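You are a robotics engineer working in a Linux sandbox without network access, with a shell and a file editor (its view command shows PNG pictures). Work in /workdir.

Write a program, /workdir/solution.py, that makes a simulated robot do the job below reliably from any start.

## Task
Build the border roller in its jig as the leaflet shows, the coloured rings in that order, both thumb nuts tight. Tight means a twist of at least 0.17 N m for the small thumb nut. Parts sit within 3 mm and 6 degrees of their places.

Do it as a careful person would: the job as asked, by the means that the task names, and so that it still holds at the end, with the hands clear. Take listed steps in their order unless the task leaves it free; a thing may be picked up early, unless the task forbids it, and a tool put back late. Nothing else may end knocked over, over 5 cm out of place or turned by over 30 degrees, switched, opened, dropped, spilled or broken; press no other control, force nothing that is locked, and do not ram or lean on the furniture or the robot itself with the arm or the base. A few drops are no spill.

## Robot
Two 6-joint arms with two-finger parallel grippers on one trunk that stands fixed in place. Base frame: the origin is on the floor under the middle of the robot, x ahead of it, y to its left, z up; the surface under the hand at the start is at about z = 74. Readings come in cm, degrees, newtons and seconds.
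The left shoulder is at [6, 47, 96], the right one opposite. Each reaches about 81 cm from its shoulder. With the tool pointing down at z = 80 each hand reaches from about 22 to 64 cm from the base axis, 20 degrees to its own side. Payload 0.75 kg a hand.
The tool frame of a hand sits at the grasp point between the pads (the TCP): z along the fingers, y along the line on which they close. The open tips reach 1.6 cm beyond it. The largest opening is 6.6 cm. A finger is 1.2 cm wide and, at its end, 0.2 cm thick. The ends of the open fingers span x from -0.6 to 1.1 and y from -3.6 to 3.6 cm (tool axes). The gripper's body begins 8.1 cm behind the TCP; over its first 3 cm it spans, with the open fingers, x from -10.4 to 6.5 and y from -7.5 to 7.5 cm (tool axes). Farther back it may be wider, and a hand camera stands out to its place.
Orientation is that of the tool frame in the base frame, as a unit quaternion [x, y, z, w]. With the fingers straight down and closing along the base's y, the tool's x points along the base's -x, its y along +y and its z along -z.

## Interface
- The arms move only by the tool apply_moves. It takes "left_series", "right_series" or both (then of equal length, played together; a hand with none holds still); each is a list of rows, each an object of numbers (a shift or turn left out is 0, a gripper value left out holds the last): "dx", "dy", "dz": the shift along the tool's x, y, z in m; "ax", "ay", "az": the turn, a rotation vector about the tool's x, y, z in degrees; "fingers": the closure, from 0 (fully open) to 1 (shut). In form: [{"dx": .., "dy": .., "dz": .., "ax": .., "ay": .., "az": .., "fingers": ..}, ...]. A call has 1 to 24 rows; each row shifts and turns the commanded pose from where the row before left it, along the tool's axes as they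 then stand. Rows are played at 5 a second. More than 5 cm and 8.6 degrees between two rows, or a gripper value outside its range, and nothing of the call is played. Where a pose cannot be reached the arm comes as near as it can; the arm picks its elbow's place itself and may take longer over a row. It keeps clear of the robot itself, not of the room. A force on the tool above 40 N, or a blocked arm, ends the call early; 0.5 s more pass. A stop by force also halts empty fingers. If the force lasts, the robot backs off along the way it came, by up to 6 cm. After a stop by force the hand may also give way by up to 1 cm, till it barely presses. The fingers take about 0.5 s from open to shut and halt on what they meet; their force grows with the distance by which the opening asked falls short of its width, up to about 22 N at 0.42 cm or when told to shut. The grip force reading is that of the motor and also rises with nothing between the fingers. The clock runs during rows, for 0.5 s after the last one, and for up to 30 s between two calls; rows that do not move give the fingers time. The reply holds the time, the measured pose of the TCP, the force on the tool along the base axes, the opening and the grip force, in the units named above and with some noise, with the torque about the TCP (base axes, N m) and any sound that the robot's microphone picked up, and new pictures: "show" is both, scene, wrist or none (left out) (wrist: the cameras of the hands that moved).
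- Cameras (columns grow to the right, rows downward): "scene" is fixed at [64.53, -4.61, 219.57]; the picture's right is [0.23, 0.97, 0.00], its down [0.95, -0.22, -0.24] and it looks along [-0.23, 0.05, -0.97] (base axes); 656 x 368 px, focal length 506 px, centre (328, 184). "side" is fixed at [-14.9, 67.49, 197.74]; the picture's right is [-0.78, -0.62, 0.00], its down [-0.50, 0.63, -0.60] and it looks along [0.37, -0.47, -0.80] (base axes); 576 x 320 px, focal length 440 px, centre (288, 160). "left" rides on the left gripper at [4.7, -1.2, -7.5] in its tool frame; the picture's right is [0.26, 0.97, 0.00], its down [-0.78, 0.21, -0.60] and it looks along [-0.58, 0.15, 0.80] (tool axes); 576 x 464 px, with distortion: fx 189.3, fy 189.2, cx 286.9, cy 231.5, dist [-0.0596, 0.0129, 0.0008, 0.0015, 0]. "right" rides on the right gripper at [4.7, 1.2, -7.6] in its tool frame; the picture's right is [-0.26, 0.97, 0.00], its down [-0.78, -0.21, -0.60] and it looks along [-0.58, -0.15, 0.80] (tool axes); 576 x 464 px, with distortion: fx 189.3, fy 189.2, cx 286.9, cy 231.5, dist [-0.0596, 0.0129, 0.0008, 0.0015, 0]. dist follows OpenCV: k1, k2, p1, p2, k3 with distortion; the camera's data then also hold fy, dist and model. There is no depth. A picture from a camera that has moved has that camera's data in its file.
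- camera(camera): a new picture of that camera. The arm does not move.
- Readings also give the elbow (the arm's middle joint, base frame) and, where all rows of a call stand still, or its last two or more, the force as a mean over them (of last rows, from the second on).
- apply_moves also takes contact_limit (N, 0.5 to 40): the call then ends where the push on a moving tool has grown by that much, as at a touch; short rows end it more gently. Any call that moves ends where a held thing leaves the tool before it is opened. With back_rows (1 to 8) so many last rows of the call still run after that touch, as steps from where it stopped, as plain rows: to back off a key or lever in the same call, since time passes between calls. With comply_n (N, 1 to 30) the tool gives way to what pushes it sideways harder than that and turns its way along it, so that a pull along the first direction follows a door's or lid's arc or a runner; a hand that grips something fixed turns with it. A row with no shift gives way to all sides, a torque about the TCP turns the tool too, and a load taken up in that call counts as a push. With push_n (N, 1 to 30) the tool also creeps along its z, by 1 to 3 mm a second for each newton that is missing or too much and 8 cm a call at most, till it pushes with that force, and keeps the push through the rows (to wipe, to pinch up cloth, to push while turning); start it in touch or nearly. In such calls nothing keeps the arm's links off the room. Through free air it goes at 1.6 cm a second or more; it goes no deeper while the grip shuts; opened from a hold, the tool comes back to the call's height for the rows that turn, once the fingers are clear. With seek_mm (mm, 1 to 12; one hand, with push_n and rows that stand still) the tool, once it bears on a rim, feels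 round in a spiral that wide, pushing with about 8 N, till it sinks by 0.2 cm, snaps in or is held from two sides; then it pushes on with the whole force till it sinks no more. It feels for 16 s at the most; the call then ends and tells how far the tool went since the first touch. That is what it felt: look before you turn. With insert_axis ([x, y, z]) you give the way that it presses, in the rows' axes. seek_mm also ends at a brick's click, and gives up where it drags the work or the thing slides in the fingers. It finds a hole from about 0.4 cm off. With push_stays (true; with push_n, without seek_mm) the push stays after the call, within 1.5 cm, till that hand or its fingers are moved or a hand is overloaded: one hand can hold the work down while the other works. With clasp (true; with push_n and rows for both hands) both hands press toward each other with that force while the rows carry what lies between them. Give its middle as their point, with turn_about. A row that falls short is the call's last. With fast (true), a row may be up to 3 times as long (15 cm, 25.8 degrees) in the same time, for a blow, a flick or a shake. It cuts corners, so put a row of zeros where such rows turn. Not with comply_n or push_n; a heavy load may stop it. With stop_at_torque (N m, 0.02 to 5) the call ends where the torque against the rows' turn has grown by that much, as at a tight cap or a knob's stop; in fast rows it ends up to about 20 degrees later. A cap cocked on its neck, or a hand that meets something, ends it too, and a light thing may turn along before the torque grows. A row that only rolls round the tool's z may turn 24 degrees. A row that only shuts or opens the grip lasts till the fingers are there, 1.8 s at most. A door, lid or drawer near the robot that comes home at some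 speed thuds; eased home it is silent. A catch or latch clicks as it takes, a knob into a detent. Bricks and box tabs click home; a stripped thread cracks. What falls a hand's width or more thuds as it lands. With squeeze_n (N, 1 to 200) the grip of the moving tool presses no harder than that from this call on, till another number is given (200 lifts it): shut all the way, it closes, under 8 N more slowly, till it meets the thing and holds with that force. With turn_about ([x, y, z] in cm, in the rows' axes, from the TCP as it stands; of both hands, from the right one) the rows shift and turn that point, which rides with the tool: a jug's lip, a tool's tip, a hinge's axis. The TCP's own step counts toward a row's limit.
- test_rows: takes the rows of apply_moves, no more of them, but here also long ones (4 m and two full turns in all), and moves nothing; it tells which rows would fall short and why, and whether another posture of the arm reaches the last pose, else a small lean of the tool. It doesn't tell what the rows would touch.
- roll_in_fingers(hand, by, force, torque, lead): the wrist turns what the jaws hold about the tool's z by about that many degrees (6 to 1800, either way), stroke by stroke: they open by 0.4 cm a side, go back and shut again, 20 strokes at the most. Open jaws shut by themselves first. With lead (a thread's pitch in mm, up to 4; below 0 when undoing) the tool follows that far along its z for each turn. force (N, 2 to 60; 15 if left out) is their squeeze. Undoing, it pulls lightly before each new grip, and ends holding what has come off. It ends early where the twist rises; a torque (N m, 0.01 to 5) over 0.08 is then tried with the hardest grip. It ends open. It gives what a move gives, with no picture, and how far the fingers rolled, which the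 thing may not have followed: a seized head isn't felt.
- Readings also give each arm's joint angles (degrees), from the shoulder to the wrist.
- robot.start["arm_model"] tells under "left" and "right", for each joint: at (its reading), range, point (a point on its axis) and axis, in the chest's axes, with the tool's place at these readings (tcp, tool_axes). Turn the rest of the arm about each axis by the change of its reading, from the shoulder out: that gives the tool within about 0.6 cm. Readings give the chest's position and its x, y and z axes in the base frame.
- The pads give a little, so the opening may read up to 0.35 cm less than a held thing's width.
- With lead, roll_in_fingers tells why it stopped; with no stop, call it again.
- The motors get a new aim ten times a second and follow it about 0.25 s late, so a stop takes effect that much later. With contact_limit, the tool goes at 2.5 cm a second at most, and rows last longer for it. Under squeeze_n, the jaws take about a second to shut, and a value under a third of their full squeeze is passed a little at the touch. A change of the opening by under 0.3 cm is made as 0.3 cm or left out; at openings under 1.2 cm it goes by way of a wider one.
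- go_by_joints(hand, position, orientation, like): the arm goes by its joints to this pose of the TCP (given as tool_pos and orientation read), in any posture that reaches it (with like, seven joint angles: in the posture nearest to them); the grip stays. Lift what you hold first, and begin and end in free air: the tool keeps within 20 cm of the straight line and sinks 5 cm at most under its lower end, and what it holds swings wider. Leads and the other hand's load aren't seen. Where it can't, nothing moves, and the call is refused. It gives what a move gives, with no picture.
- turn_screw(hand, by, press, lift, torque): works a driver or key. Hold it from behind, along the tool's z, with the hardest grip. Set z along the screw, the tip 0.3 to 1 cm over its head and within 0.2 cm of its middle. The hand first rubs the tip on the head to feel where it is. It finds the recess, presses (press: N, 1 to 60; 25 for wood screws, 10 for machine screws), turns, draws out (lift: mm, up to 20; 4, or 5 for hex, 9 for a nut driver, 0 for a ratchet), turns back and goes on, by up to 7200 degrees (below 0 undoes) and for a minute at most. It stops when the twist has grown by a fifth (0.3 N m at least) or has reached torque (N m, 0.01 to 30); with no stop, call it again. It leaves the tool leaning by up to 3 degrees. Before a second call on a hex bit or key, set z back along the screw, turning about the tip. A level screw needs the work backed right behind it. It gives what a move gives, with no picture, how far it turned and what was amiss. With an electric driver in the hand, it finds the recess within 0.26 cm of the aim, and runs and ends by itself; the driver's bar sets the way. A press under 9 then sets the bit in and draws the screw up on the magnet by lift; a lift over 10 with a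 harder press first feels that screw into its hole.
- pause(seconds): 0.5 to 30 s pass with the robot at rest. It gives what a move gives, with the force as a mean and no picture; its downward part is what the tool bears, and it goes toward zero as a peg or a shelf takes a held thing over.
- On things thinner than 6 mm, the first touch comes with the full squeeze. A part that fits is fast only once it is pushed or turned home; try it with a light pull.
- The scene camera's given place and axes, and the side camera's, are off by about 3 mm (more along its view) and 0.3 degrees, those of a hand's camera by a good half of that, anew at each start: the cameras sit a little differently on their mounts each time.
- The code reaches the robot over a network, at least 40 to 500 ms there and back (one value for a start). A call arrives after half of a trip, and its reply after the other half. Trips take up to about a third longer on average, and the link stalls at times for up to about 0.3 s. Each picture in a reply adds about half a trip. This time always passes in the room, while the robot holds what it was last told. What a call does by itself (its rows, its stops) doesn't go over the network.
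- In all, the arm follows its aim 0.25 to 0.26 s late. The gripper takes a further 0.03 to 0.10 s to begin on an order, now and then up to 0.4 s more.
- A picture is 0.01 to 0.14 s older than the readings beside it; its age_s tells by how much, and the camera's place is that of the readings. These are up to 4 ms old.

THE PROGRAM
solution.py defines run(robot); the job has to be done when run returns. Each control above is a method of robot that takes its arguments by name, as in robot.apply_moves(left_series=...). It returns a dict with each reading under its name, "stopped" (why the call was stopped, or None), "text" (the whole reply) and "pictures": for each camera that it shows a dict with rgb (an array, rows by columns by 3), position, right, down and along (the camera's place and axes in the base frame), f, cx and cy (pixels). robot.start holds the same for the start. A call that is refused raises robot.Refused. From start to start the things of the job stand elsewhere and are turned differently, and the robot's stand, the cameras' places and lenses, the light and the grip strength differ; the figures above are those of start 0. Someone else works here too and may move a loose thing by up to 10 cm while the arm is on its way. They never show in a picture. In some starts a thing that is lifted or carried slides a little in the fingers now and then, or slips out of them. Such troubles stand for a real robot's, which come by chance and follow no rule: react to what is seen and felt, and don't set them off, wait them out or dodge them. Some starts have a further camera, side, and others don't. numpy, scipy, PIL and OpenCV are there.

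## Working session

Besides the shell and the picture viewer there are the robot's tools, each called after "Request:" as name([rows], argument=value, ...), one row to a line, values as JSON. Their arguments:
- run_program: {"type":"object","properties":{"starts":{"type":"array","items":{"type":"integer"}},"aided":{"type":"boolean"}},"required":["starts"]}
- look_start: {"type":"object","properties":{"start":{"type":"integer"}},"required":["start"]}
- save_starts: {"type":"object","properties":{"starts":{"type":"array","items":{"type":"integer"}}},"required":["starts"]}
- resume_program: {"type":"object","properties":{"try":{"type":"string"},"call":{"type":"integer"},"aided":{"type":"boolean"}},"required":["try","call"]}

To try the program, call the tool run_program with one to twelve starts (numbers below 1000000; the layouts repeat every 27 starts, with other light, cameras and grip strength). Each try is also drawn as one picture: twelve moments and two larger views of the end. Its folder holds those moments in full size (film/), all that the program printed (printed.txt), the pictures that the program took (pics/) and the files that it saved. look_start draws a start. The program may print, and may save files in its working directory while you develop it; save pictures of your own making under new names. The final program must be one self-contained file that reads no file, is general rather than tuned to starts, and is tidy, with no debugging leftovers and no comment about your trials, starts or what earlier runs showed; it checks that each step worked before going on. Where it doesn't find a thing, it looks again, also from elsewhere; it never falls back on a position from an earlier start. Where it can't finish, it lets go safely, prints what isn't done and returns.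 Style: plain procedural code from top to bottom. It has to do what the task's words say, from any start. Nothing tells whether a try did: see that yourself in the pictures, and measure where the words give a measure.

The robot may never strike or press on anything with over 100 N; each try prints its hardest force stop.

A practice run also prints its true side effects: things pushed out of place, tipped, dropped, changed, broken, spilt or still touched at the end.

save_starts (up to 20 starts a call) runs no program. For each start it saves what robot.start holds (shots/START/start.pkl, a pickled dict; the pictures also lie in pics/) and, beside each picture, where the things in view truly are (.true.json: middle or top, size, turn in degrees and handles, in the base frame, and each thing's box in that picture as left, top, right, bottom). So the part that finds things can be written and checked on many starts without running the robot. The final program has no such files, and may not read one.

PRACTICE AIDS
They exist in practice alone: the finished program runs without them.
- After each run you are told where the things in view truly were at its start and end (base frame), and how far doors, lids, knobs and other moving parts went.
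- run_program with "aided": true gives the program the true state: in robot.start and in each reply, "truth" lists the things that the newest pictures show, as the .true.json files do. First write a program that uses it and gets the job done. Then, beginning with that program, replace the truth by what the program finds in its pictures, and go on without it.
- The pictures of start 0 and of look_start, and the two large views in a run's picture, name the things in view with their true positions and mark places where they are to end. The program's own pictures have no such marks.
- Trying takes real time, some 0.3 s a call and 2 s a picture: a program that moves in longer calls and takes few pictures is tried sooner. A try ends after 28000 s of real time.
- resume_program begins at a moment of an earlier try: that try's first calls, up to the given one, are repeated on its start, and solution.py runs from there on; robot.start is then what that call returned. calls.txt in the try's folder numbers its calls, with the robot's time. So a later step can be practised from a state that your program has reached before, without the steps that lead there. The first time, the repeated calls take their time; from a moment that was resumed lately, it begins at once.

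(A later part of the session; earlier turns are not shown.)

View /workdir/v/a.png

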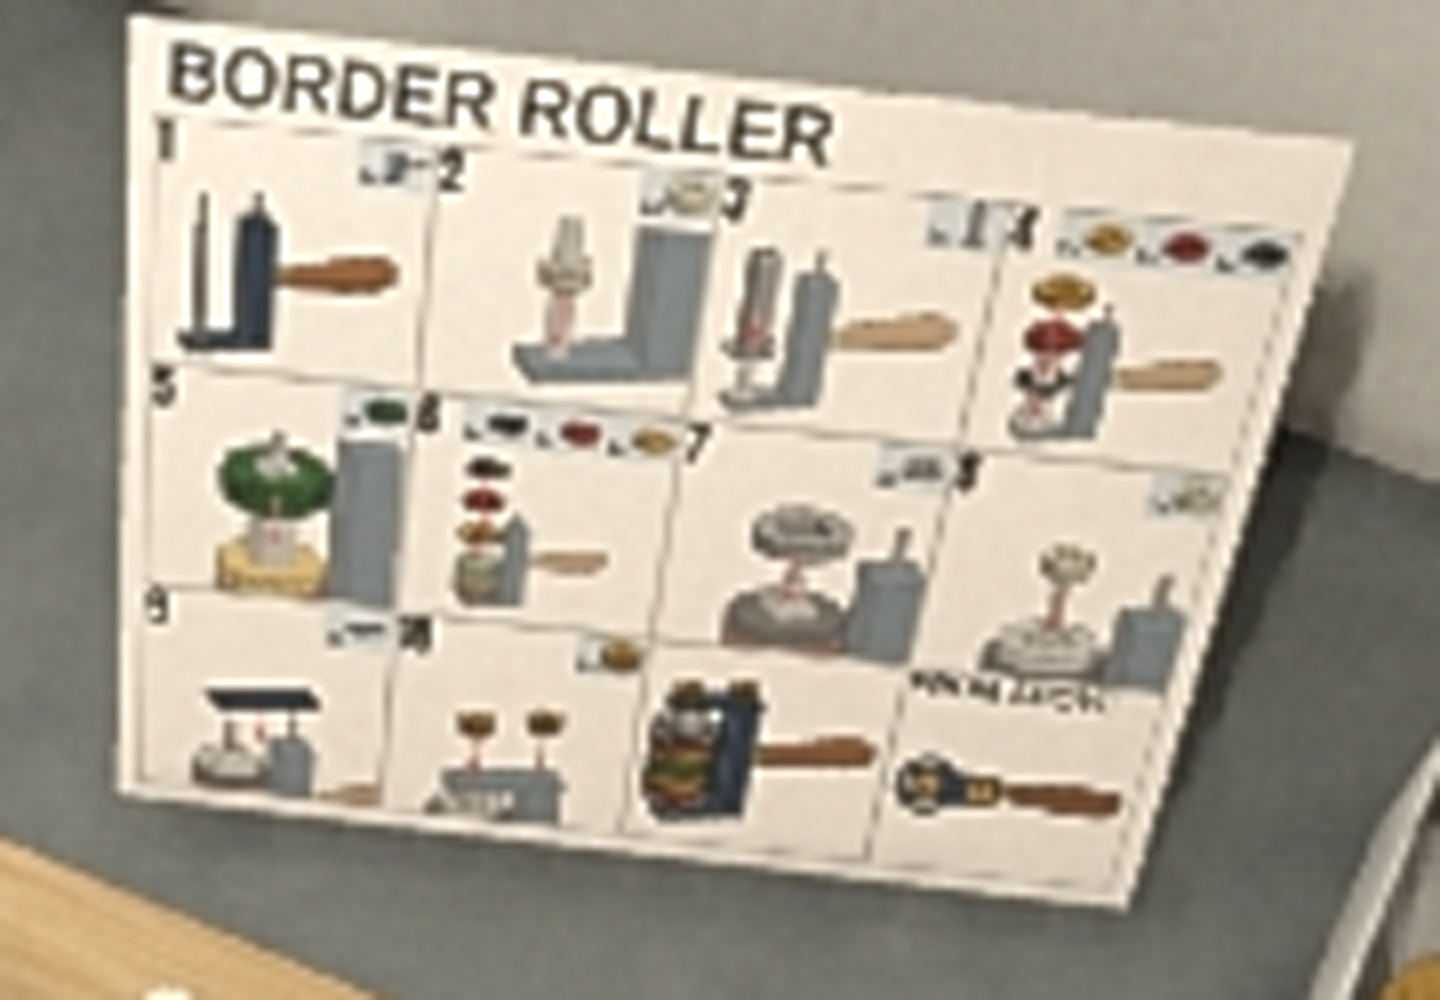

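Request:
look_start(start=3)

```text
clock: 0.0
left_tool_pos: [34.06, 9.24, 103.58]
left_orientation: [0.002, 1.0, 0.007, -0.005]
left_force: [-0.8, 0.0, -0.3]
left_wrist_torque: [0.01, -0.03, 0.0]
left_width: 6.59
left_gripper_force: 0.3
left_joint angles: [53.4, 23.7, 0.0, 61.6, 0.0, 95.7, 53.2]
left_elbow: [16.4, 33.0, 121.1]
right_tool_pos: [43.37, -32.52, 105.25]
right_orientation: [-0.001, 1.0, -0.002, -0.007]
right_force: [-0.8, 0.0, -0.8]
right_wrist_torque: [0.02, -0.04, 0.02]
right_width: 6.59
right_gripper_force: 0.1
right_joint angles: [21.1, 8.6, 0.0, 80.5, 0.2, 91.7, 21.0]
right_elbow: [15.69, -43.29, 124.79]
chest position: [-0.0, -0.0, 96.01]
chest axes: [[1.0, 0.0, 0.0], [0.0, 1.0, 0.0], [0.0, 0.0, 1.0]]
pictures: runs/003_start3/pics/000_scene.png, runs/003_start3/pics/000_right.png, runs/003_start3/pics/000_left.png, runs/003_start3/pics/000_side.png
```

```bash
cd /workdir; python3 -c "
import pickle,json,numpy as np,cv2
def proj(p,X):
    d=np.asarray(X)-p['position']
    return np.stack([d@p['right']/(d@p['along'])*p['f']+p['cx'],d@p['down']/(d@p['along'])*p['f']+p['cy']],-1)
ims=[]
for s in range(27):
    d=pickle.load(open(f'shots/{s}/start.pkl','rb'))
    t=json.load(open(f'shots/{s}/pics/000_scene.true.json'))['things']
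    b=[x for x in t if 'board' in x['name']][0]['centre']
    best=None
    for c in ['scene','side']:
        p=d['pictures'][c]
        ys,zs=np.meshgrid(np.linspace(24,-24,480),np.linspace(34,-4,380))
        X=np.stack([b[0]+24+zs*np.sin(np.radians(35)),b[1]+ys-2,74+zs*np.cos(np.radians(35))],-1)
        uv=proj(p,X).astype(np.float32)
        o=cv2.remap(p['rgb'],uv[...,0],uv[...,1],cv2.INTER_CUBIC)
        sc=(o.min(-1)>150).sum()*(2 if c=='scene' else 1)
        if best is None or sc>best[0]: best=(sc,o)
    o=best[1].copy();cv2.putText(o,str(s),(5,25),0,0.9,(255,255,0),2)
    ims.append(o)
ims.append(ims[0]*0)
for k in range(2):
    sub=ims[k*16:k*16+16]
    g=np.vstack([np.hstack(sub[r*4:r*4+4]) for r in range(len(sub)//4)])
    cv2.imwrite(f'v/leaf{k}.png',g[:,:,::-1])
"
```

```text
(no output)
```

View /workdir/v/leaf0.png

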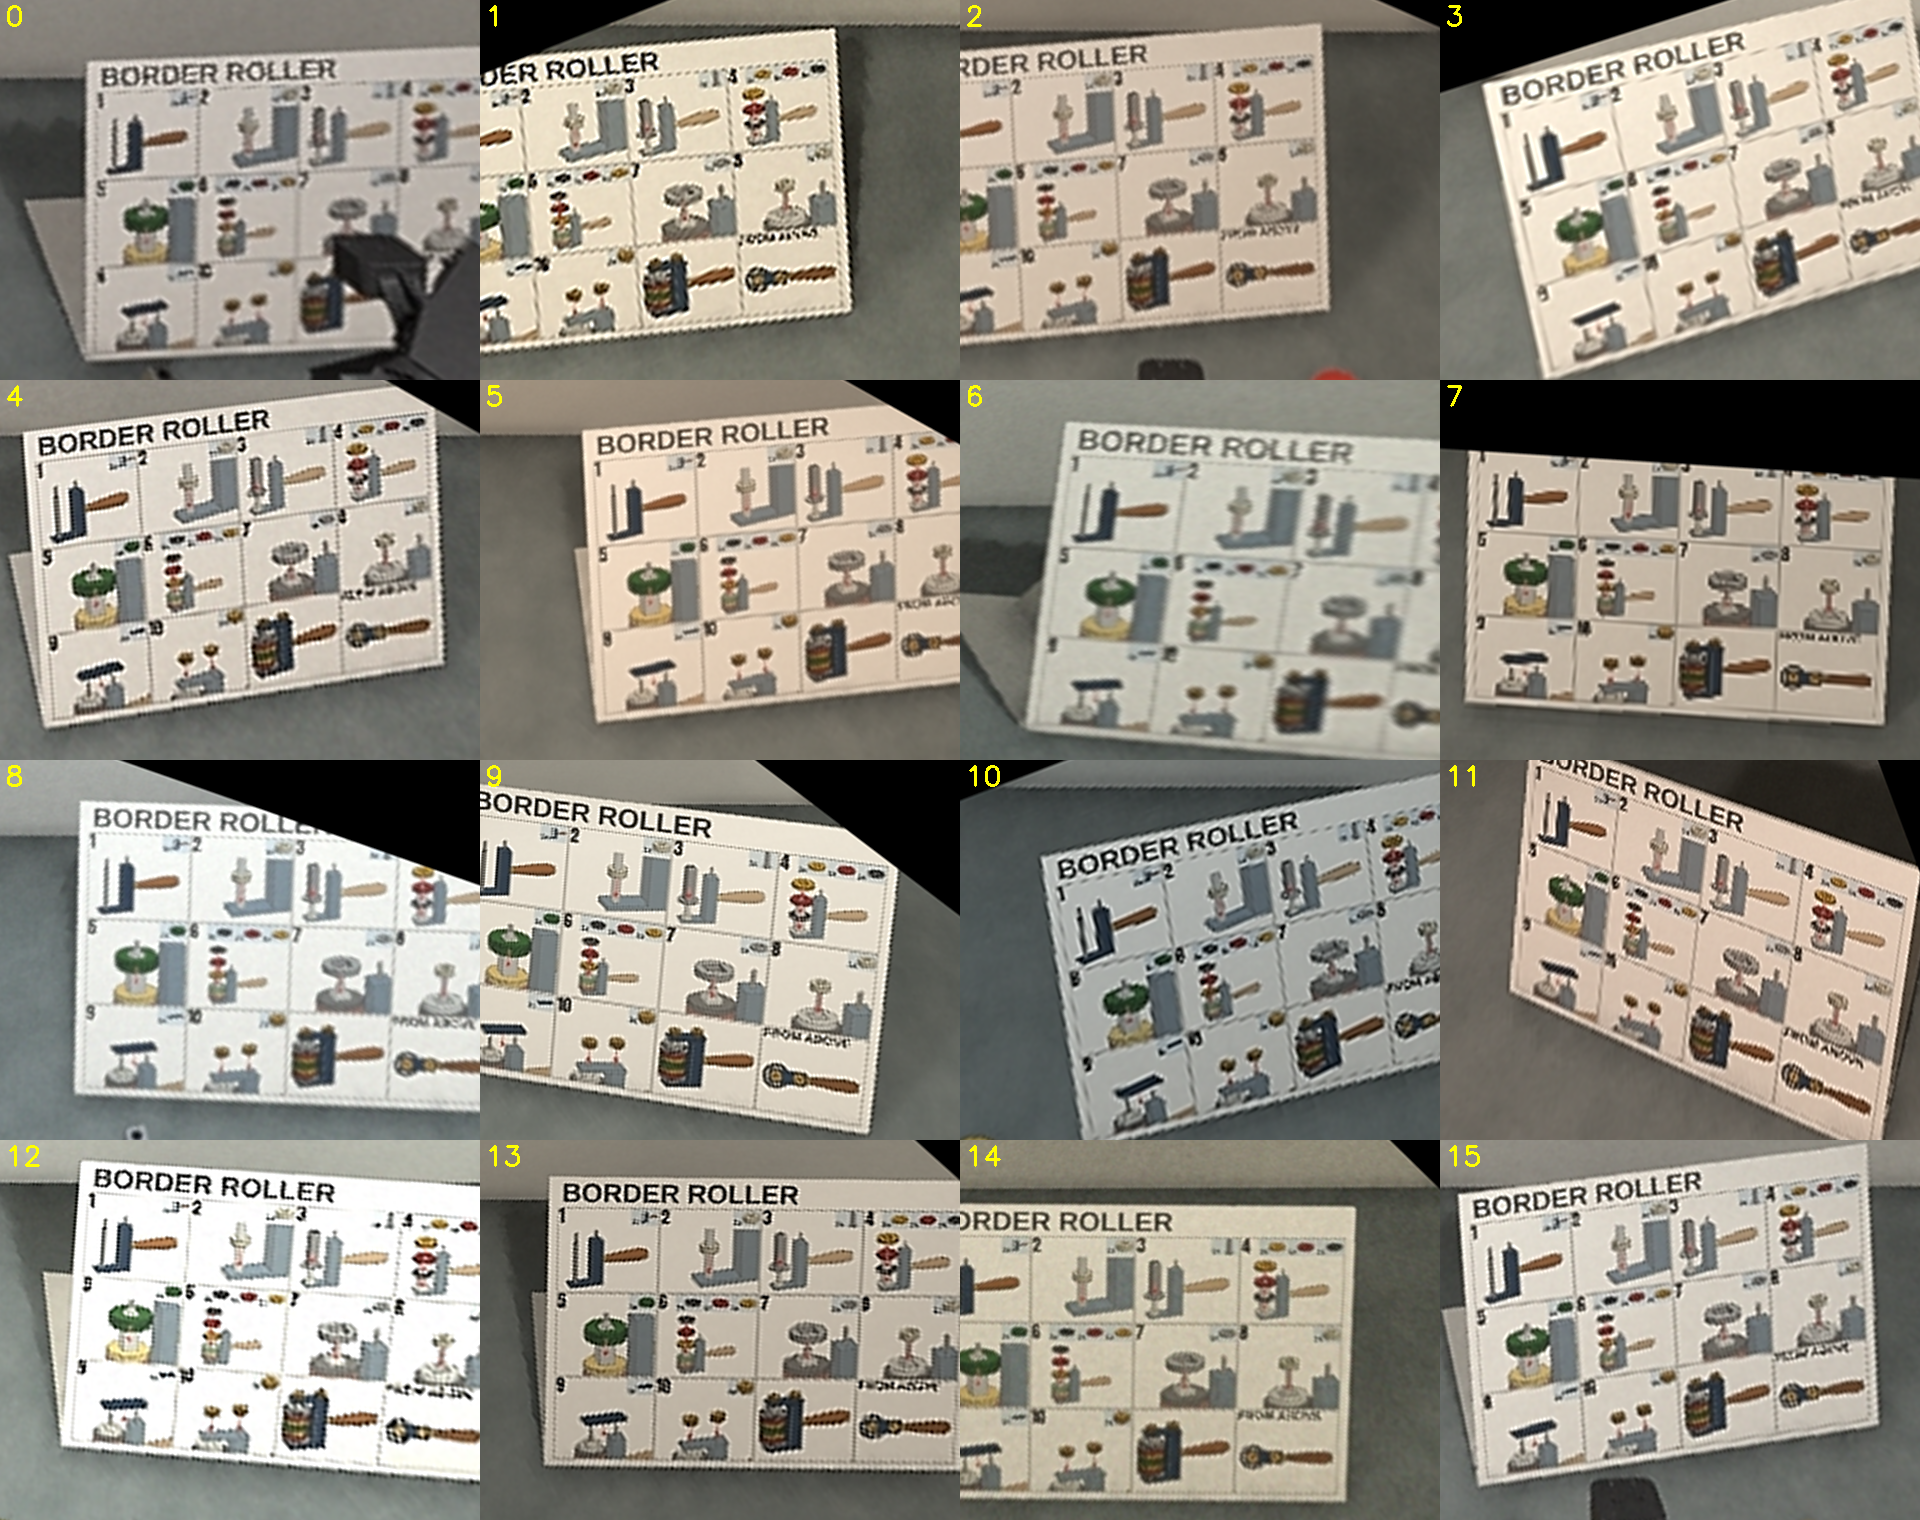

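View /workdir/v/leaf1.png

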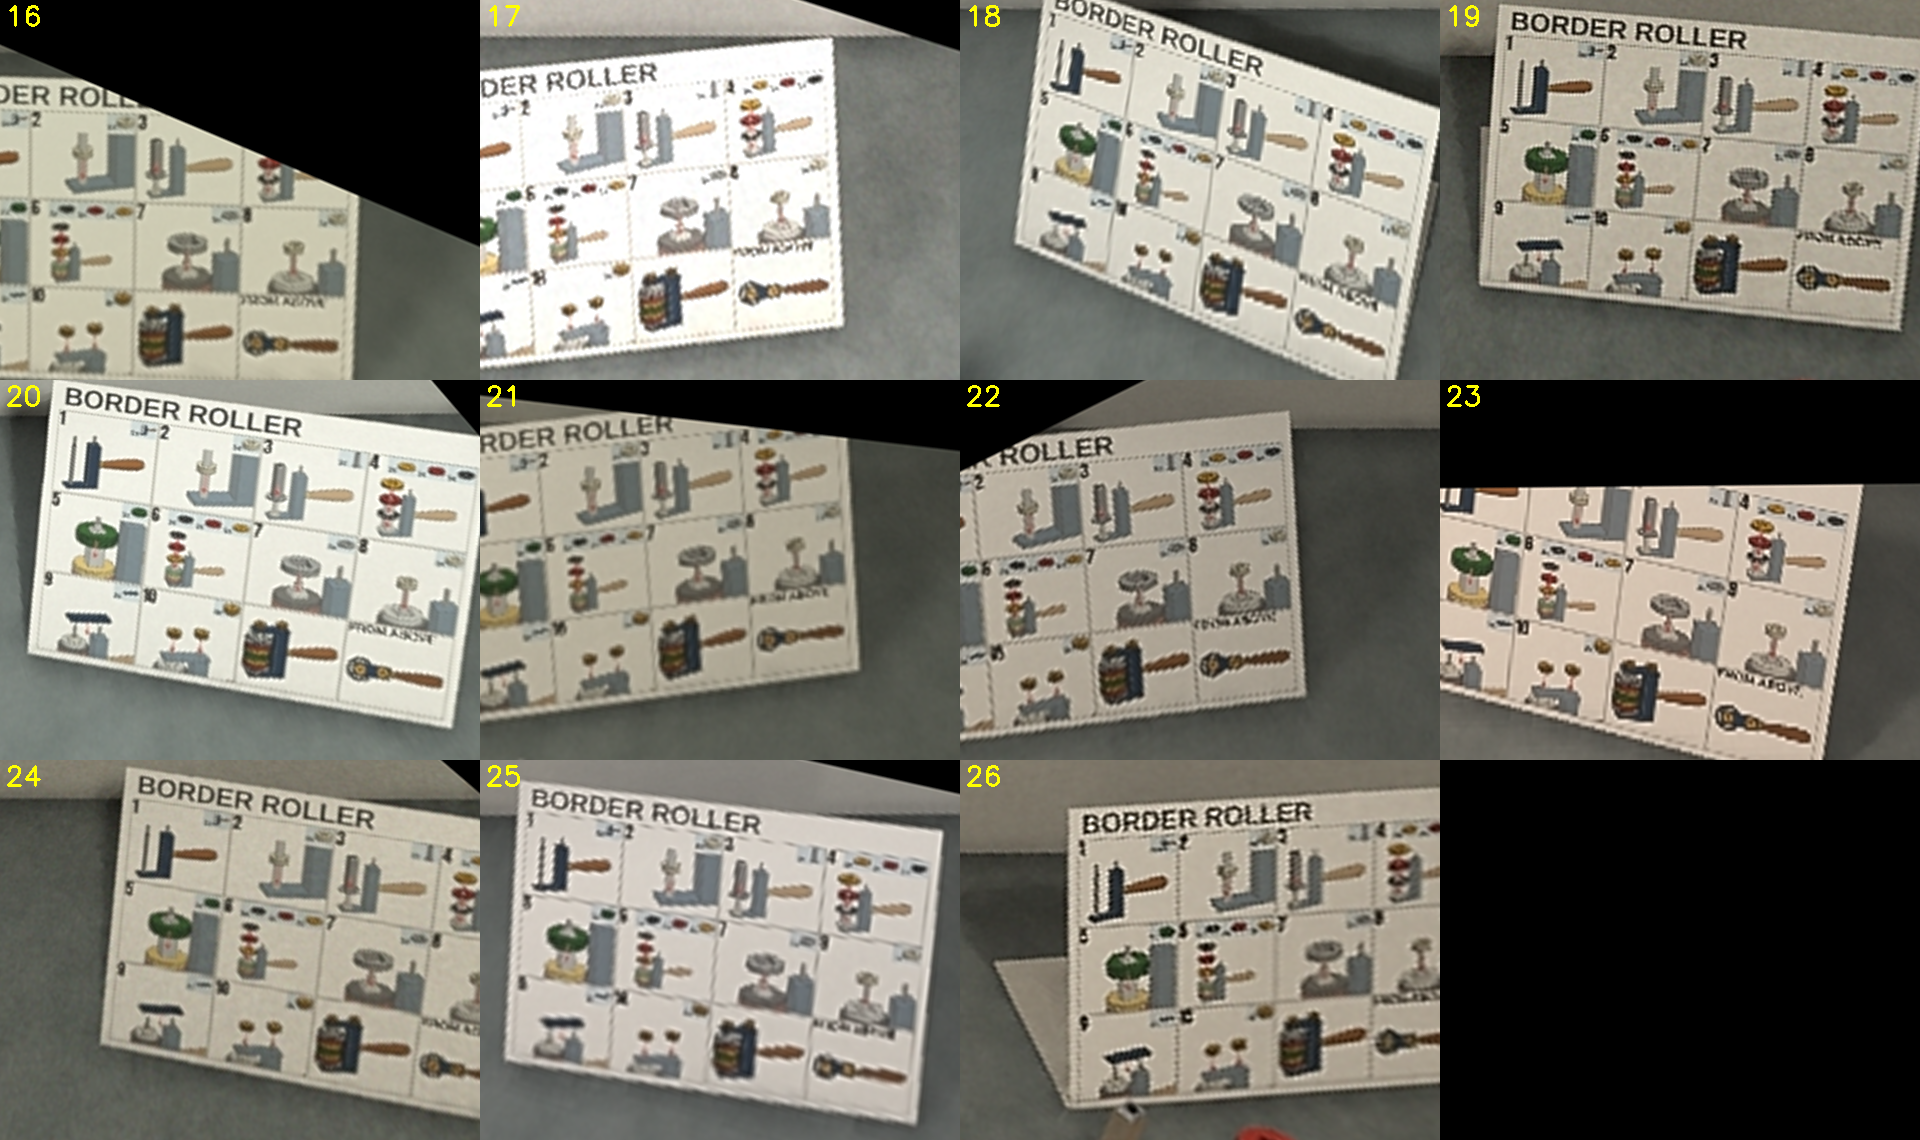

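```bash
cd /workdir; cat > solution.py <<'EOF'
import numpy as np, pickle
from scipy.spatial.transform import Rotation as Rot

def down(yaw, pitch=0.0):
    return Rot.from_euler('z', yaw, degrees=True) * Rot.from_euler('y', 180 - pitch, degrees=True)

def run(robot):
    st = {'r': robot.start}
    log = []
    cmd = {h: (np.array(robot.start[h + '_tool_pos'], float), Rot.from_quat(robot.start[h + '_orientation'])) for h in ('left', 'right')}
    def go(h, p, R, fingers=None, show=None, tag=''):
        p0, R0 = cmd[h]
        p = np.array(p, float)
        rv = (R0.inv() * R).as_rotvec()
        n = int(max(1, np.ceil(np.linalg.norm(p - p0) / 3.0), np.ceil(np.degrees(np.linalg.norm(rv)) / 8.0)))
        rows = []
        Rc = R0
        for i in range(n):
            d = Rc.inv().apply((p - p0) / n) / 100
            a = np.degrees(rv / n)
            row = dict(dx=d[0], dy=d[1], dz=d[2], ax=a[0], ay=a[1], az=a[2])
            if fingers is not None: row['fingers'] = fingers
            rows.append(row)
            Rc = Rc * Rot.from_rotvec(rv / n)
        rows += [{'dx': 0.0}] * 2
        while rows:
            part, rows = rows[:24], rows[24:]
            kw = {h + '_series': part}
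            if show and not rows: kw['show'] = show
            r = robot.apply_moves(**kw)
        cmd[h] = (p, R)
        e = np.array(r[h + '_tool_pos']) - p
        eo = np.degrees((Rot.from_quat(r[h + '_orientation']) * R.inv()).as_rotvec())
        print(tag, h, p, 'err', np.round(e, 2), np.round(eo, 1), 'F', r[h + '_force'], r['stopped'], r['clock'], r[h + '_joint angles'])
        log.append((tag, h, p, R.as_quat(), r))
        return r
    T = robot.start['truth']
    T = T['things'] if isinstance(T, dict) else T
    fr = np.array([t for t in T if 'frame' in t['name']][0]['centre'])
    ax = fr + np.array([0, 7.0, 0])
    go('right', [30, -30, 105], down(0))
    r = go('left', [ax[0] - 3, ax[1], 97], down(0), show='wrist', tag='a')
    print(r['text'])
    print(r.keys())
    go('left', [ax[0] - 3, ax[1], 92], down(0), show='wrist', tag='b')
    go('left', [ax[0], ax[1], 92], down(0), show='wrist', tag='c')
    go('left', [ax[0], ax[1], 92], down(-45), show='wrist', tag='d')
    go('left', [ax[0], ax[1], 92], down(-90), show='both', tag='e')
    go('left', [ax[0], ax[1] + 4, 92], down(-90), show='wrist', tag='f')
    go('left', [ax[0] - 6, ax[1], 92], down(0), tag='g0')
    go('left', [ax[0] - 6, ax[1] - 2, 82], down(0), show='wrist', tag='g')
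    go('left', [ax[0] - 6, ax[1] - 2, 100], down(0), tag='h0')
    go('left', [ax[0] + 10, ax[1] + 4, 100], down(0, 20), show='wrist', tag='h')
    go('left', [ax[0] + 14, ax[1] + 4, 95], down(0, 20), show='wrist', tag='i')
    go('left', [ax[0] + 14, ax[1] - 8, 95], down(0, 20), show='wrist', tag='j')
    go('left', [35, 25, 105], down(0), tag='k')
    go('right', [ax[0], ax[1] - 4, 97], down(0), show='wrist', tag='l')
    go('right', [ax[0], ax[1] - 4, 92], down(0), show='wrist', tag='m')
    go('right', [ax[0], ax[1] - 4, 92], down(90), show='both', tag='n')
    go('right', [ax[0] + 6.5, ax[1] - 29, 92], down(0), tag='o0')
    go('right', [ax[0] + 5.5, ax[1] - 29, 81], down(0), show='wrist', tag='o')
    pickle.dump(log, open('log.pkl', 'wb'))
EOF
```

```text
(no output)
```

Request:
run_program(starts=[0], aided=true)

```text
start 0: the program ran to its end; ended at 45 s after 19 calls; force stops 0; side effects: none; picture: runs/004_start0/film.png
truly, at the start (base frame, cm): white bush middle [25.6, 6.1, 75.3], turned 26.0 degrees; square core middle [54.8, 15.2, 79.1], turned -169.0 degrees; black bar ring middle [37.7, 40.0, 75.3], turned -55.0 degrees; red dot ring middle [43.1, -15.4, 75.4], turned 57.0 degrees; yellow diamond ring middle [35.1, 30.1, 75.4], turned -162.0 degrees; green leaf ring middle [40.4, -31.3, 75.7], turned -88.0 degrees; yellow diamond ring middle [55.3, 24.4, 75.4], turned 161.0 degrees; red dot ring middle [44.1, 19.2, 75.4], turned 109.0 degrees; black bar ring middle [52.2, -4.3, 75.3], turned -5.0 degrees; end disc middle [55.1, -29.5, 75.3], turned -5.0 degrees; white bush middle [30.4, -6.0, 75.3], turned 118.0 degrees; blue side plate middle [50.5, -21.5, 76.0], turned -90.0 degrees; small thumb nut middle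 [36.7, -7.1, 75.6], turned 26.0 degrees; small thumb nut middle [51.9, -14.0, 75.6], turned -4.0 degrees; blue roller frame middle [44.5, 0.4, 81.4], turned -90.0 degrees; roller work board middle [41.0, 4.0, 76.0], turned -90.0 degrees
truly, at the end (base frame, cm): white bush middle [25.6, 6.1, 75.3], turned 26.0 degrees; square core middle [54.8, 15.2, 79.1], turned -169.0 degrees; black bar ring middle [37.7, 40.0, 75.3], turned -55.0 degrees; red dot ring middle [43.1, -15.4, 75.4], turned 57.0 degrees; yellow diamond ring middle [35.1, 30.1, 75.4], turned -162.0 degrees; green leaf ring middle [40.4, -31.3, 75.7], turned -88.0 degrees; yellow diamond ring middle [55.3, 24.4, 75.4], turned 161.0 degrees; red dot ring middle [44.1, 19.2, 75.4], turned 109.0 degrees; black bar ring middle [52.2, -4.3, 75.3], turned -5.0 degrees; end disc middle [55.1, -29.5, 75.3], turned -5.0 degrees; white bush middle [30.4, -6.0, 75.3], turned 118.0 degrees; blue side plate middle [50.5, -21.5, 76.0], turned -90.0 degrees; small thumb nut middle [36.7, -7.1, 75.6], turned 26.0 degrees; small thumb nut middle [51.9, -14.0, 75.6], turned -4.0 degrees; yellow t-shirt middle [72.2, -44.7, 77.5], its own corners (two of the hem, then the upper outer ends) [[64.5, -45.4, 74.5], [71.7, -44.5, 74.5], [77.3, -54.8, 74.5], [66.8, -37.2, 74.5]], the middle of its top edge [80.8, -47.1, 74.9], 21% lying open; washing tub middle [72.0, -46.0, 78.2], turned -90.0 degrees
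dth', 'right_gripper_force', 'right_joint angles', 'right_elbow', "left joints allow a turn about the tool's z of", 'chest position', 'chest axes', 'truth', 'pictures'])
b left [41.5  7.4 92. ] err [ 0.14 -0.14  0.61] [-0.3 -0.2  0.3] F [0.1, -0.6, 2.3] None 5.9 [48.1, 38.8, 0.0, 57.1, 0.1, 83.8, 48.3]
c left [44.5  7.4 92. ] err [0.11 0.09 0.24] [-0.   0.1  0.5] F [-7.8, 7.7, -1.9] None 7.3 [45.6, 44.5, 0.0, 47.4, 0.1, 88.2, 46.1]
d left [44.5  7.4 92. ] err [ 0.1  -0.02  0.19] [-0.3  0.1  0.4] F [1.3, -1.5, 0.6] None 9.7 [45.6, 44.6, 0.0, 47.4, 0.2, 88.0, 0.9]
e left [44.5  7.4 92. ] err [ 0.11 -0.05  0.14] [-0.2  0.1  0.4] F [2.8, -2.0, 1.7] None 12.1 [45.7, 44.6, 0.0, 47.4, 0.2, 87.8, -44.0]
f left [44.5 11.4 92. ] err [-0.12 -0.16 -1.13] [0.6 1.1 0.3] F [8.9, -8.0, -0.3] None 13.8 [42.9, 38.3, 0.0, 61.2, 0.2, 81.6, -46.9]
g0 left [38.5  7.4 92. ] err [ 0.06  0.   -0.96] [0.7 0.6 0. ] F [7.4, -8.9, 0.0] None 17.4 [50.5, 35.3, 0.0, 66.3, 0.1, 79.3, 50.5]
g left [38.5  5.4 82. ] err [ 0.19 -0.18  0.53] [-0.6 -0.3 -0. ] F [0.6, 0.2, 2.2] None 19.3 [52.0, 43.5, 0.0, 68.3, 0.1, 67.5, 51.9]
h0 left [ 38.5   5.4 100. ] err [-0.04 -0.02 -0.97] [ 0.7  0.6 -0.1] F [-0.9, 1.4, -2.5] None 21.7 [52.0, 38.3, 0.0, 45.6, 0.1, 97.0, 51.9]
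h left [ 54.5  11.4 100. ] err [ 0.04 -0.13 -0.04] [-0.6  0.5  0.1] F [3.8, -4.3, 3.3] None 24.0 [40.3, 45.4, 0.0, 33.2, -12.1, 86.1, 39.6]
i left [58.5 11.4 95. ] err [-0.19 -0.05  0.  ] [-0.4  0.4  0.3] F [-4.7, 4.4, -0.8] None 25.9 [37.9, 58.9, 0.0, 16.8, -11.6, 88.5, 36.8]
j left [58.5 -0.6 95. ] err [-1.900e-01  1.194e+01  1.000e-02] [-0.4  0.4  0.3] F [-5.2, 4.0, 0.1] None 26.9 [37.9, 58.9, 0.0, 16.8, -11.6, 88.6, 36.8]
k left [ 35.  25. 105.] err [ 0.27 12.17 -0.2 ] [-0.6  0.3 -0.1] F [4.9, -1.5, 1.2] None 30.8 [18.1, -9.3, 0.0, 102.7, 0.7, 86.9, 17.9]
l right [44.5  3.4 97. ] err [-2.8  -6.98  1.9 ] [ 0.5 -0.2  0. ] F [-3.1, -4.2, 0.1] None 33.8 [50.5, 54.6, 0.0, 15.1, 0.2, 109.8, 50.5]
m right [44.5  3.4 92. ] err [-2.82 -6.96  0.46] [-0.8  0.9 -0.1] F [9.5, 11.5, 1.2] None 35.5 [50.5, 49.4, 0.0, 37.8, 0.2, 94.0, 50.6]
n right [44.5  3.4 92. ] err [-2.94 -6.96  1.2 ] [-0.6  0.6 -0.6] F [1.3, 1.3, 0.5] None 39.1 [50.6, 48.7, 0.0, 37.7, 0.1, 94.4, -38.7]
o0 right [ 51.  -21.6  92. ] err [-3.1  -6.79  0.8 ] [-0.   1.   0.5] F [8.0, 2.3, -0.5] None 42.8 [23.8, 23.5, 0.0, 82.7, 0.5, 74.8, 23.2]
o right [ 50.  -21.6  81. ] err [-2.6  -6.7   2.07] [ 0.7 -0.2 -0.1] F [1.3, 0.2, 1.6] None 44.7 [24.1, 29.5, 0.0, 93.0, 0.6, 57.1, 23.8]
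```

```bash
cd /workdir; ls runs/004_start0 runs/004_start0/pics; head -c 2500 runs/004_start0/printed.txt; cat runs/004_start0/calls.txt | cut -c1-200 | head -8; python3 -c "
import pickle,json,numpy as np
for s in range(27):
    d=pickle.load(open(f'shots/{s}/start.pkl','rb'))
    m=d['arm_model']
    print(s,m['left']['point'][1],m['right']['point'][1],d['chest position'],end=' | ')
"
```

```text
runs/004_start0:
calls.txt
film
film.png
log.pkl
pics
printed.txt
solution.py

runs/004_start0/pics:
000_left.json
000_left.png
000_right.json
000_right.png
000_scene.json
000_scene.png
000_side.json
000_side.png
002_left.json
002_left.png
003_left.json
003_left.png
005_left.json
005_left.png
006_left.json
006_left.png
007_left.json
007_left.png
007_scene.json
007_scene.png
008_left.json
008_left.png
011_left.json
011_left.png
013_left.json
013_left.png
015_left.json
015_left.png
016_left.json
016_left.png
019_right.json
019_right.png
020_right.json
020_right.png
021_right.json
021_right.png
021_scene.json
021_scene.png
023_right.json
023_right.png
 right [ 30. -30. 105.] err [-0.04 -0.06 -0.3 ] [-0.2  0.5 -0.1] F [4.9, 4.2, 2.3] None 2.2 [35.2, -12.0, 0.0, 105.7, 0.2, 86.9, 35.2]
a left [41.5  7.4 97. ] err [-0.17  0.19  0.18] [0.1 0.2 0.2] F [-7.0, 8.4, -2.6] None 4.3 [48.1, 37.6, 0.0, 50.4, 0.1, 92.2, 48.3]
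clock: 4.3
left_tool_pos: [41.33, 7.59, 97.18]
left_orientation: [-0.002, 1.0, 0.001, -0.002]
left_force: [-7.0, 8.4, -2.6]
left_mean force: [-6.25, 6.91, -2.34]
left_wrist_torque: [-0.02, 0.0, 0.03]
left_width: 6.59
left_gripper_force: 0.1
left_joint angles: [48.1, 37.6, 0.0, 50.4, 0.1, 92.2, 48.3]
left_elbow: [21.39, 29.89, 116.1]
right_tool_pos: [29.94, -30.08, 104.68]
right_orientation: [0.001, 1.0, -0.002, -0.004]
right_force: [4.3, 3.2, 2.1]
right_mean force: [3.62, 3.24, 1.8]
right_wrist_torque: [-0.1, 0.1, -0.04]
right_width: 6.59
right_gripper_force: 0.0
right_joint angles: [35.2, -12.0, 0.0, 105.7, 0.2, 86.8, 35.2]
right_elbow: [5.6, -47.2, 126.62]
left joints allow a turn about the tool's z of: [220.0, -120.0]
chest position: [0.01, -0.01, 96.01]
chest axes: [[1.0, 0.0, 0.0], [0.0, 1.0, 0.0], [0.0, 0.0, 1.0]]
dict_keys(['stopped', 'text', 'clock', 'left_tool_pos', 'left_orientation', 'left_force', 'left_mean force', 'left_wrist_torque', 'left_width', 'left_gripper_force', 'left_joint angles', 'left_elbow', 'right_tool_pos', 'right_orientation', 'right_force', 'right_mean force', 'right_wrist_torque', 'right_width', 'right_gripper_force', 'right_joint angles', 'right_elbow', "left joints allow a turn about the tool's z of", 'chest position', 'chest axes', 'truth', 'pictures'])
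b left [41.5  7.4 92. ] err [ 0.14 -0.14  0.61] [-0.3 -0.2  0.3] F [0.1, -0.6, 2.3] None 5.9 [48.1, 38.8, 0.0, 57.1, 0.1, 83.8, 48.3]
c left [44.5  7.4 92. ] err [0.11 0.09 0.24] [-0.   0.1  0.5] F [-7.8, 7.7, -1.9] None 7.3 [45.6, 44.5, 0.0, 47.4, 0.1, 88.2, 46.1]
d left [44.5  7.4 92. ] err [ 0.1  -0.02  0.19] [-0.3  0.1  0.4] F [1.3, -1.5, 0.6] None 9.7 [45.6, 44.6, 0.0, 47.4, 0.2, 88.0, 0.9]
e left [44.5  7.4 92. ] err [ 0.11 -0.05  0.14] [-0.2  0.1  0.4] F [2.8, -2.0, 1.7] None 12.1 [45.7, 44.6, 0.0, 47.4, 0.2, 87.8, -44.0]
f left [44.5 11.4 92. ] err [-0.12 -0.16 -1.13] [0.6 1.1 0.3] F [8.9, -8.0, -0.3] None 13.8 [42.9, 38.3, 0.0, 61.2, 0.2, 81.6, -46.9]
g0 left [38.5  7.4 92. ] err [ 0.06  0.   -0.96] [0.7 0.6 0. ] F [7.4, -8.9, 0.0] None 17.4 [50.5, 35.3, 0.0, 66.3, 0.1, 79.3, 50.5]
g left [38.5  5.4 82. ] err [ 0.19 -0.18  0.53] [-0.6 -0.3 -0. ] F [0.6, 0.2, 2.2] None 19.3 [52.0, 43.5, 0.0, 68.3, 0.1, 61 2.2 s apply_moves
2 4.3 s apply_moves
3 5.9 s apply_moves
4 7.3 s apply_moves
5 9.7 s apply_moves
6 12.1 s apply_moves
7 13.8 s apply_moves
8 17.4 s apply_moves
0 [6.0, 47.0, 0.0] [6.0, -47.0, 0.0] [0.01, -0.01, 96.01] | 1 [6.0, 47.0, 0.0] [6.0, -47.0, 0.0] [0.0, -0.01, 95.99] | 2 [6.0, 47.0, 0.0] [6.0, -47.0, 0.0] [-0.0, -0.01, 96.01] | 3 [6.0, 47.0, 0.0] [6.0, -47.0, 0.0] [-0.0, -0.0, 96.01] | 4 [6.0, 47.0, 0.0] [6.0, -47.0, 0.0] [-0.0, -0.0, 96.0] | 5 [6.0, 47.0, 0.0] [6.0, -47.0, 0.0] [-0.01, 0.01, 96.0] | 6 [6.0, 47.0, 0.0] [6.0, -47.0, 0.0] [-0.01, -0.01, 96.0] | 7 [6.0, 47.0, 0.0] [6.0, -47.0, 0.0] [-0.03, -0.0, 96.01] | 8 [6.0, 47.0, 0.0] [6.0, -47.0, 0.0] [-0.01, -0.01, 95.99] | 9 [6.0, 47.0, 0.0] [6.0, -47.0, 0.0] [-0.01, -0.01, 96.0] | 10 [6.0, 47.0, 0.0] [6.0, -47.0, 0.0] [0.01, -0.01, 95.99] | 11 [6.0, 47.0, 0.0] [6.0, -47.0, 0.0] [-0.02, 0.01, 95.99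] | 12 [6.0, 47.0, 0.0] [6.0, -47.0, 0.0] [-0.01, -0.01, 95.99] | 13 [6.0, 47.0, 0.0] [6.0, -47.0, 0.0] [-0.01, -0.01, 95.99] | 14 [6.0, 47.0, 0.0] [6.0, -47.0, 0.0] [0.0, 0.0, 95.99] | 15 [6.0, 47.0, 0.0] [6.0, -47.0, 0.0] [-0.0, -0.01, 95.99] | 16 [6.0, 47.0, 0.0] [6.0, -47.0, 0.0] [0.01, 0.01, 96.0] | 17 [6.0, 47.0, 0.0] [6.0, -47.0, 0.0] [-0.01, -0.0, 96.0] | 18 [6.0, 47.0, 0.0] [6.0, -47.0, 0.0] [0.0, -0.01, 96.0] | 19 [6.0, 47.0, 0.0] [6.0, -47.0, 0.0] [-0.01, -0.0, 96.0] | 20 [6.0, 47.0, 0.0] [6.0, -47.0, 0.0] [0.01, 0.0, 95.98] | 21 [6.0, 47.0, 0.0] [6.0, -47.0, 0.0] [-0.01, 0.01, 95.99] | 22 [6.0, 47.0, 0.0] [6.0, -47.0, 0.0] [-0.0, -0.0, 95.98] | 23 [6.0, 47.0, 0.0] [6.0, -47.0, 0.0] [-0.01, 0.01, 95.98] | 24 [6.0, 47.0, 0.0] [6.0, -47.0, 0.0] [0.0, -0.0, 96.0] | 25 [6.0, 47.0, 0.0] [6.0, -47.0, 0.0] [0.0, 0.01, 96.0] | 26 [6.0, 47.0, 0.0] [6.0, -47.0, 0.0] [-0.02, -0.0, 95.99] | 
```

View /workdir/runs/004_start0/film.png

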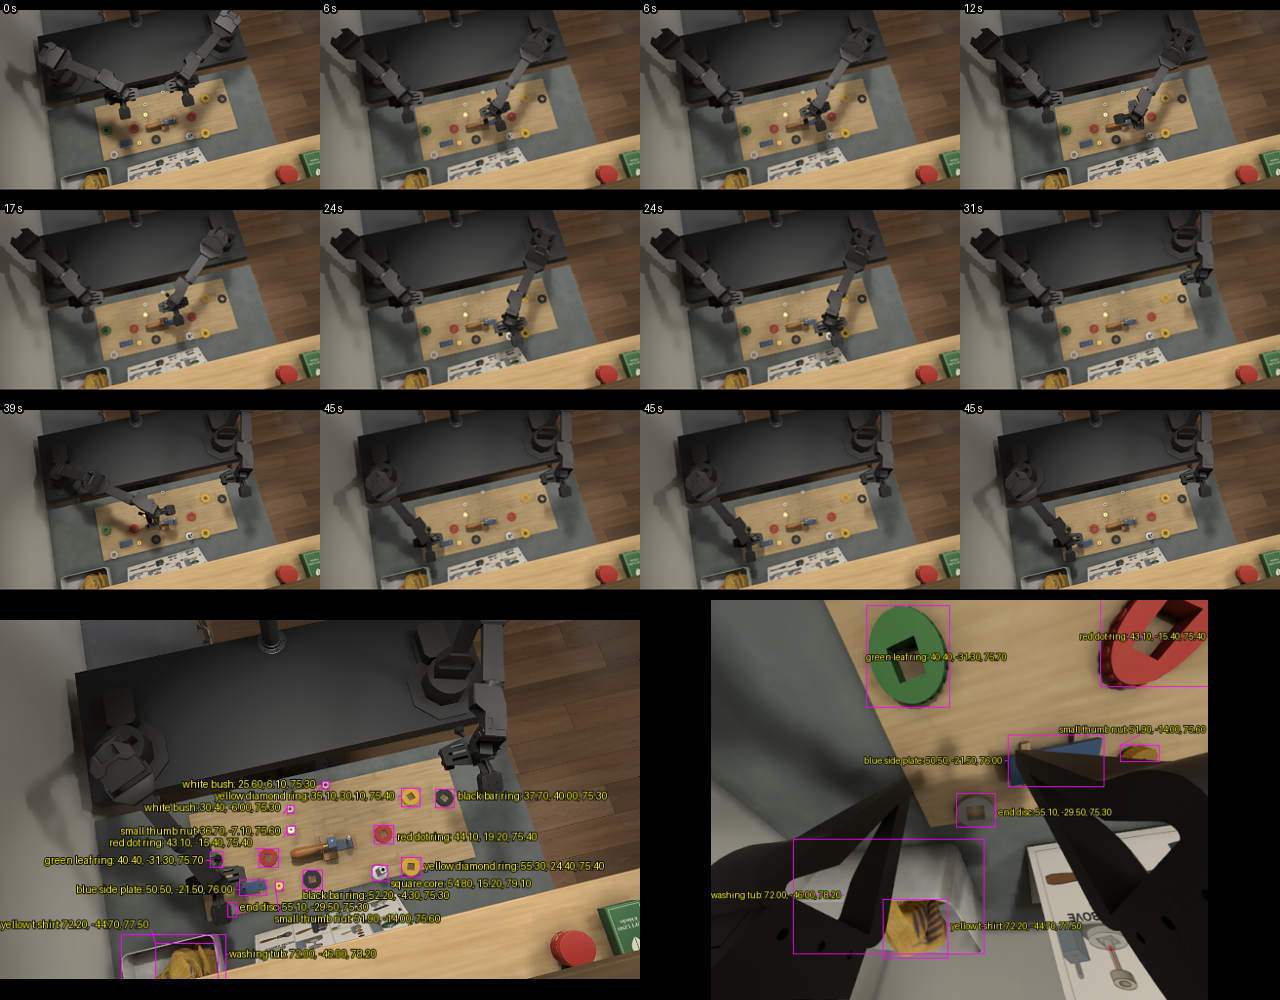

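```bash
cd /workdir; cat > mos.py <<'EOF'
import sys,cv2,numpy as np
# usage: mos.py out cols scale files...
out,cols,sc=sys.argv[1],int(sys.argv[2]),float(sys.argv[3])
ims=[]
for f in sys.argv[4:]:
    crop=None
    if ':' in f: f,c=f.split(':'); crop=[int(v) for v in c.split(',')]
    im=cv2.imread(f)
    if crop: im=im[crop[1]:crop[3],crop[0]:crop[2]]
    im=cv2.resize(im,None,fx=sc,fy=sc,interpolation=cv2.INTER_CUBIC if sc>1 else cv2.INTER_AREA)
    cv2.putText(im,f.split('/')[-1][:-4],(4,16),0,0.5,(0,255,255),1)
    ims.append(im)
H=max(i.shape[0] for i in ims);W=max(i.shape[1] for i in ims)
ims=[cv2.copyMakeBorder(i,0,H-i.shape[0],0,W-i.shape[1],0) for i in ims]
while len(ims)%cols: ims.append(ims[0]*0)
cv2.imwrite(out,np.vstack([np.hstack(ims[r:r+cols]) for r in range(0,len(ims),cols)]))
EOF
P=runs/004_start0/pics; python3 mos.py v/a.png 3 1.1 $P/003_left.png $P/005_left.png $P/006_left.png $P/007_left.png $P/008_left.png $P/011_left.png $P/013_left.png $P/015_left.png $P/021_right.png
```

```text
(no output)
```

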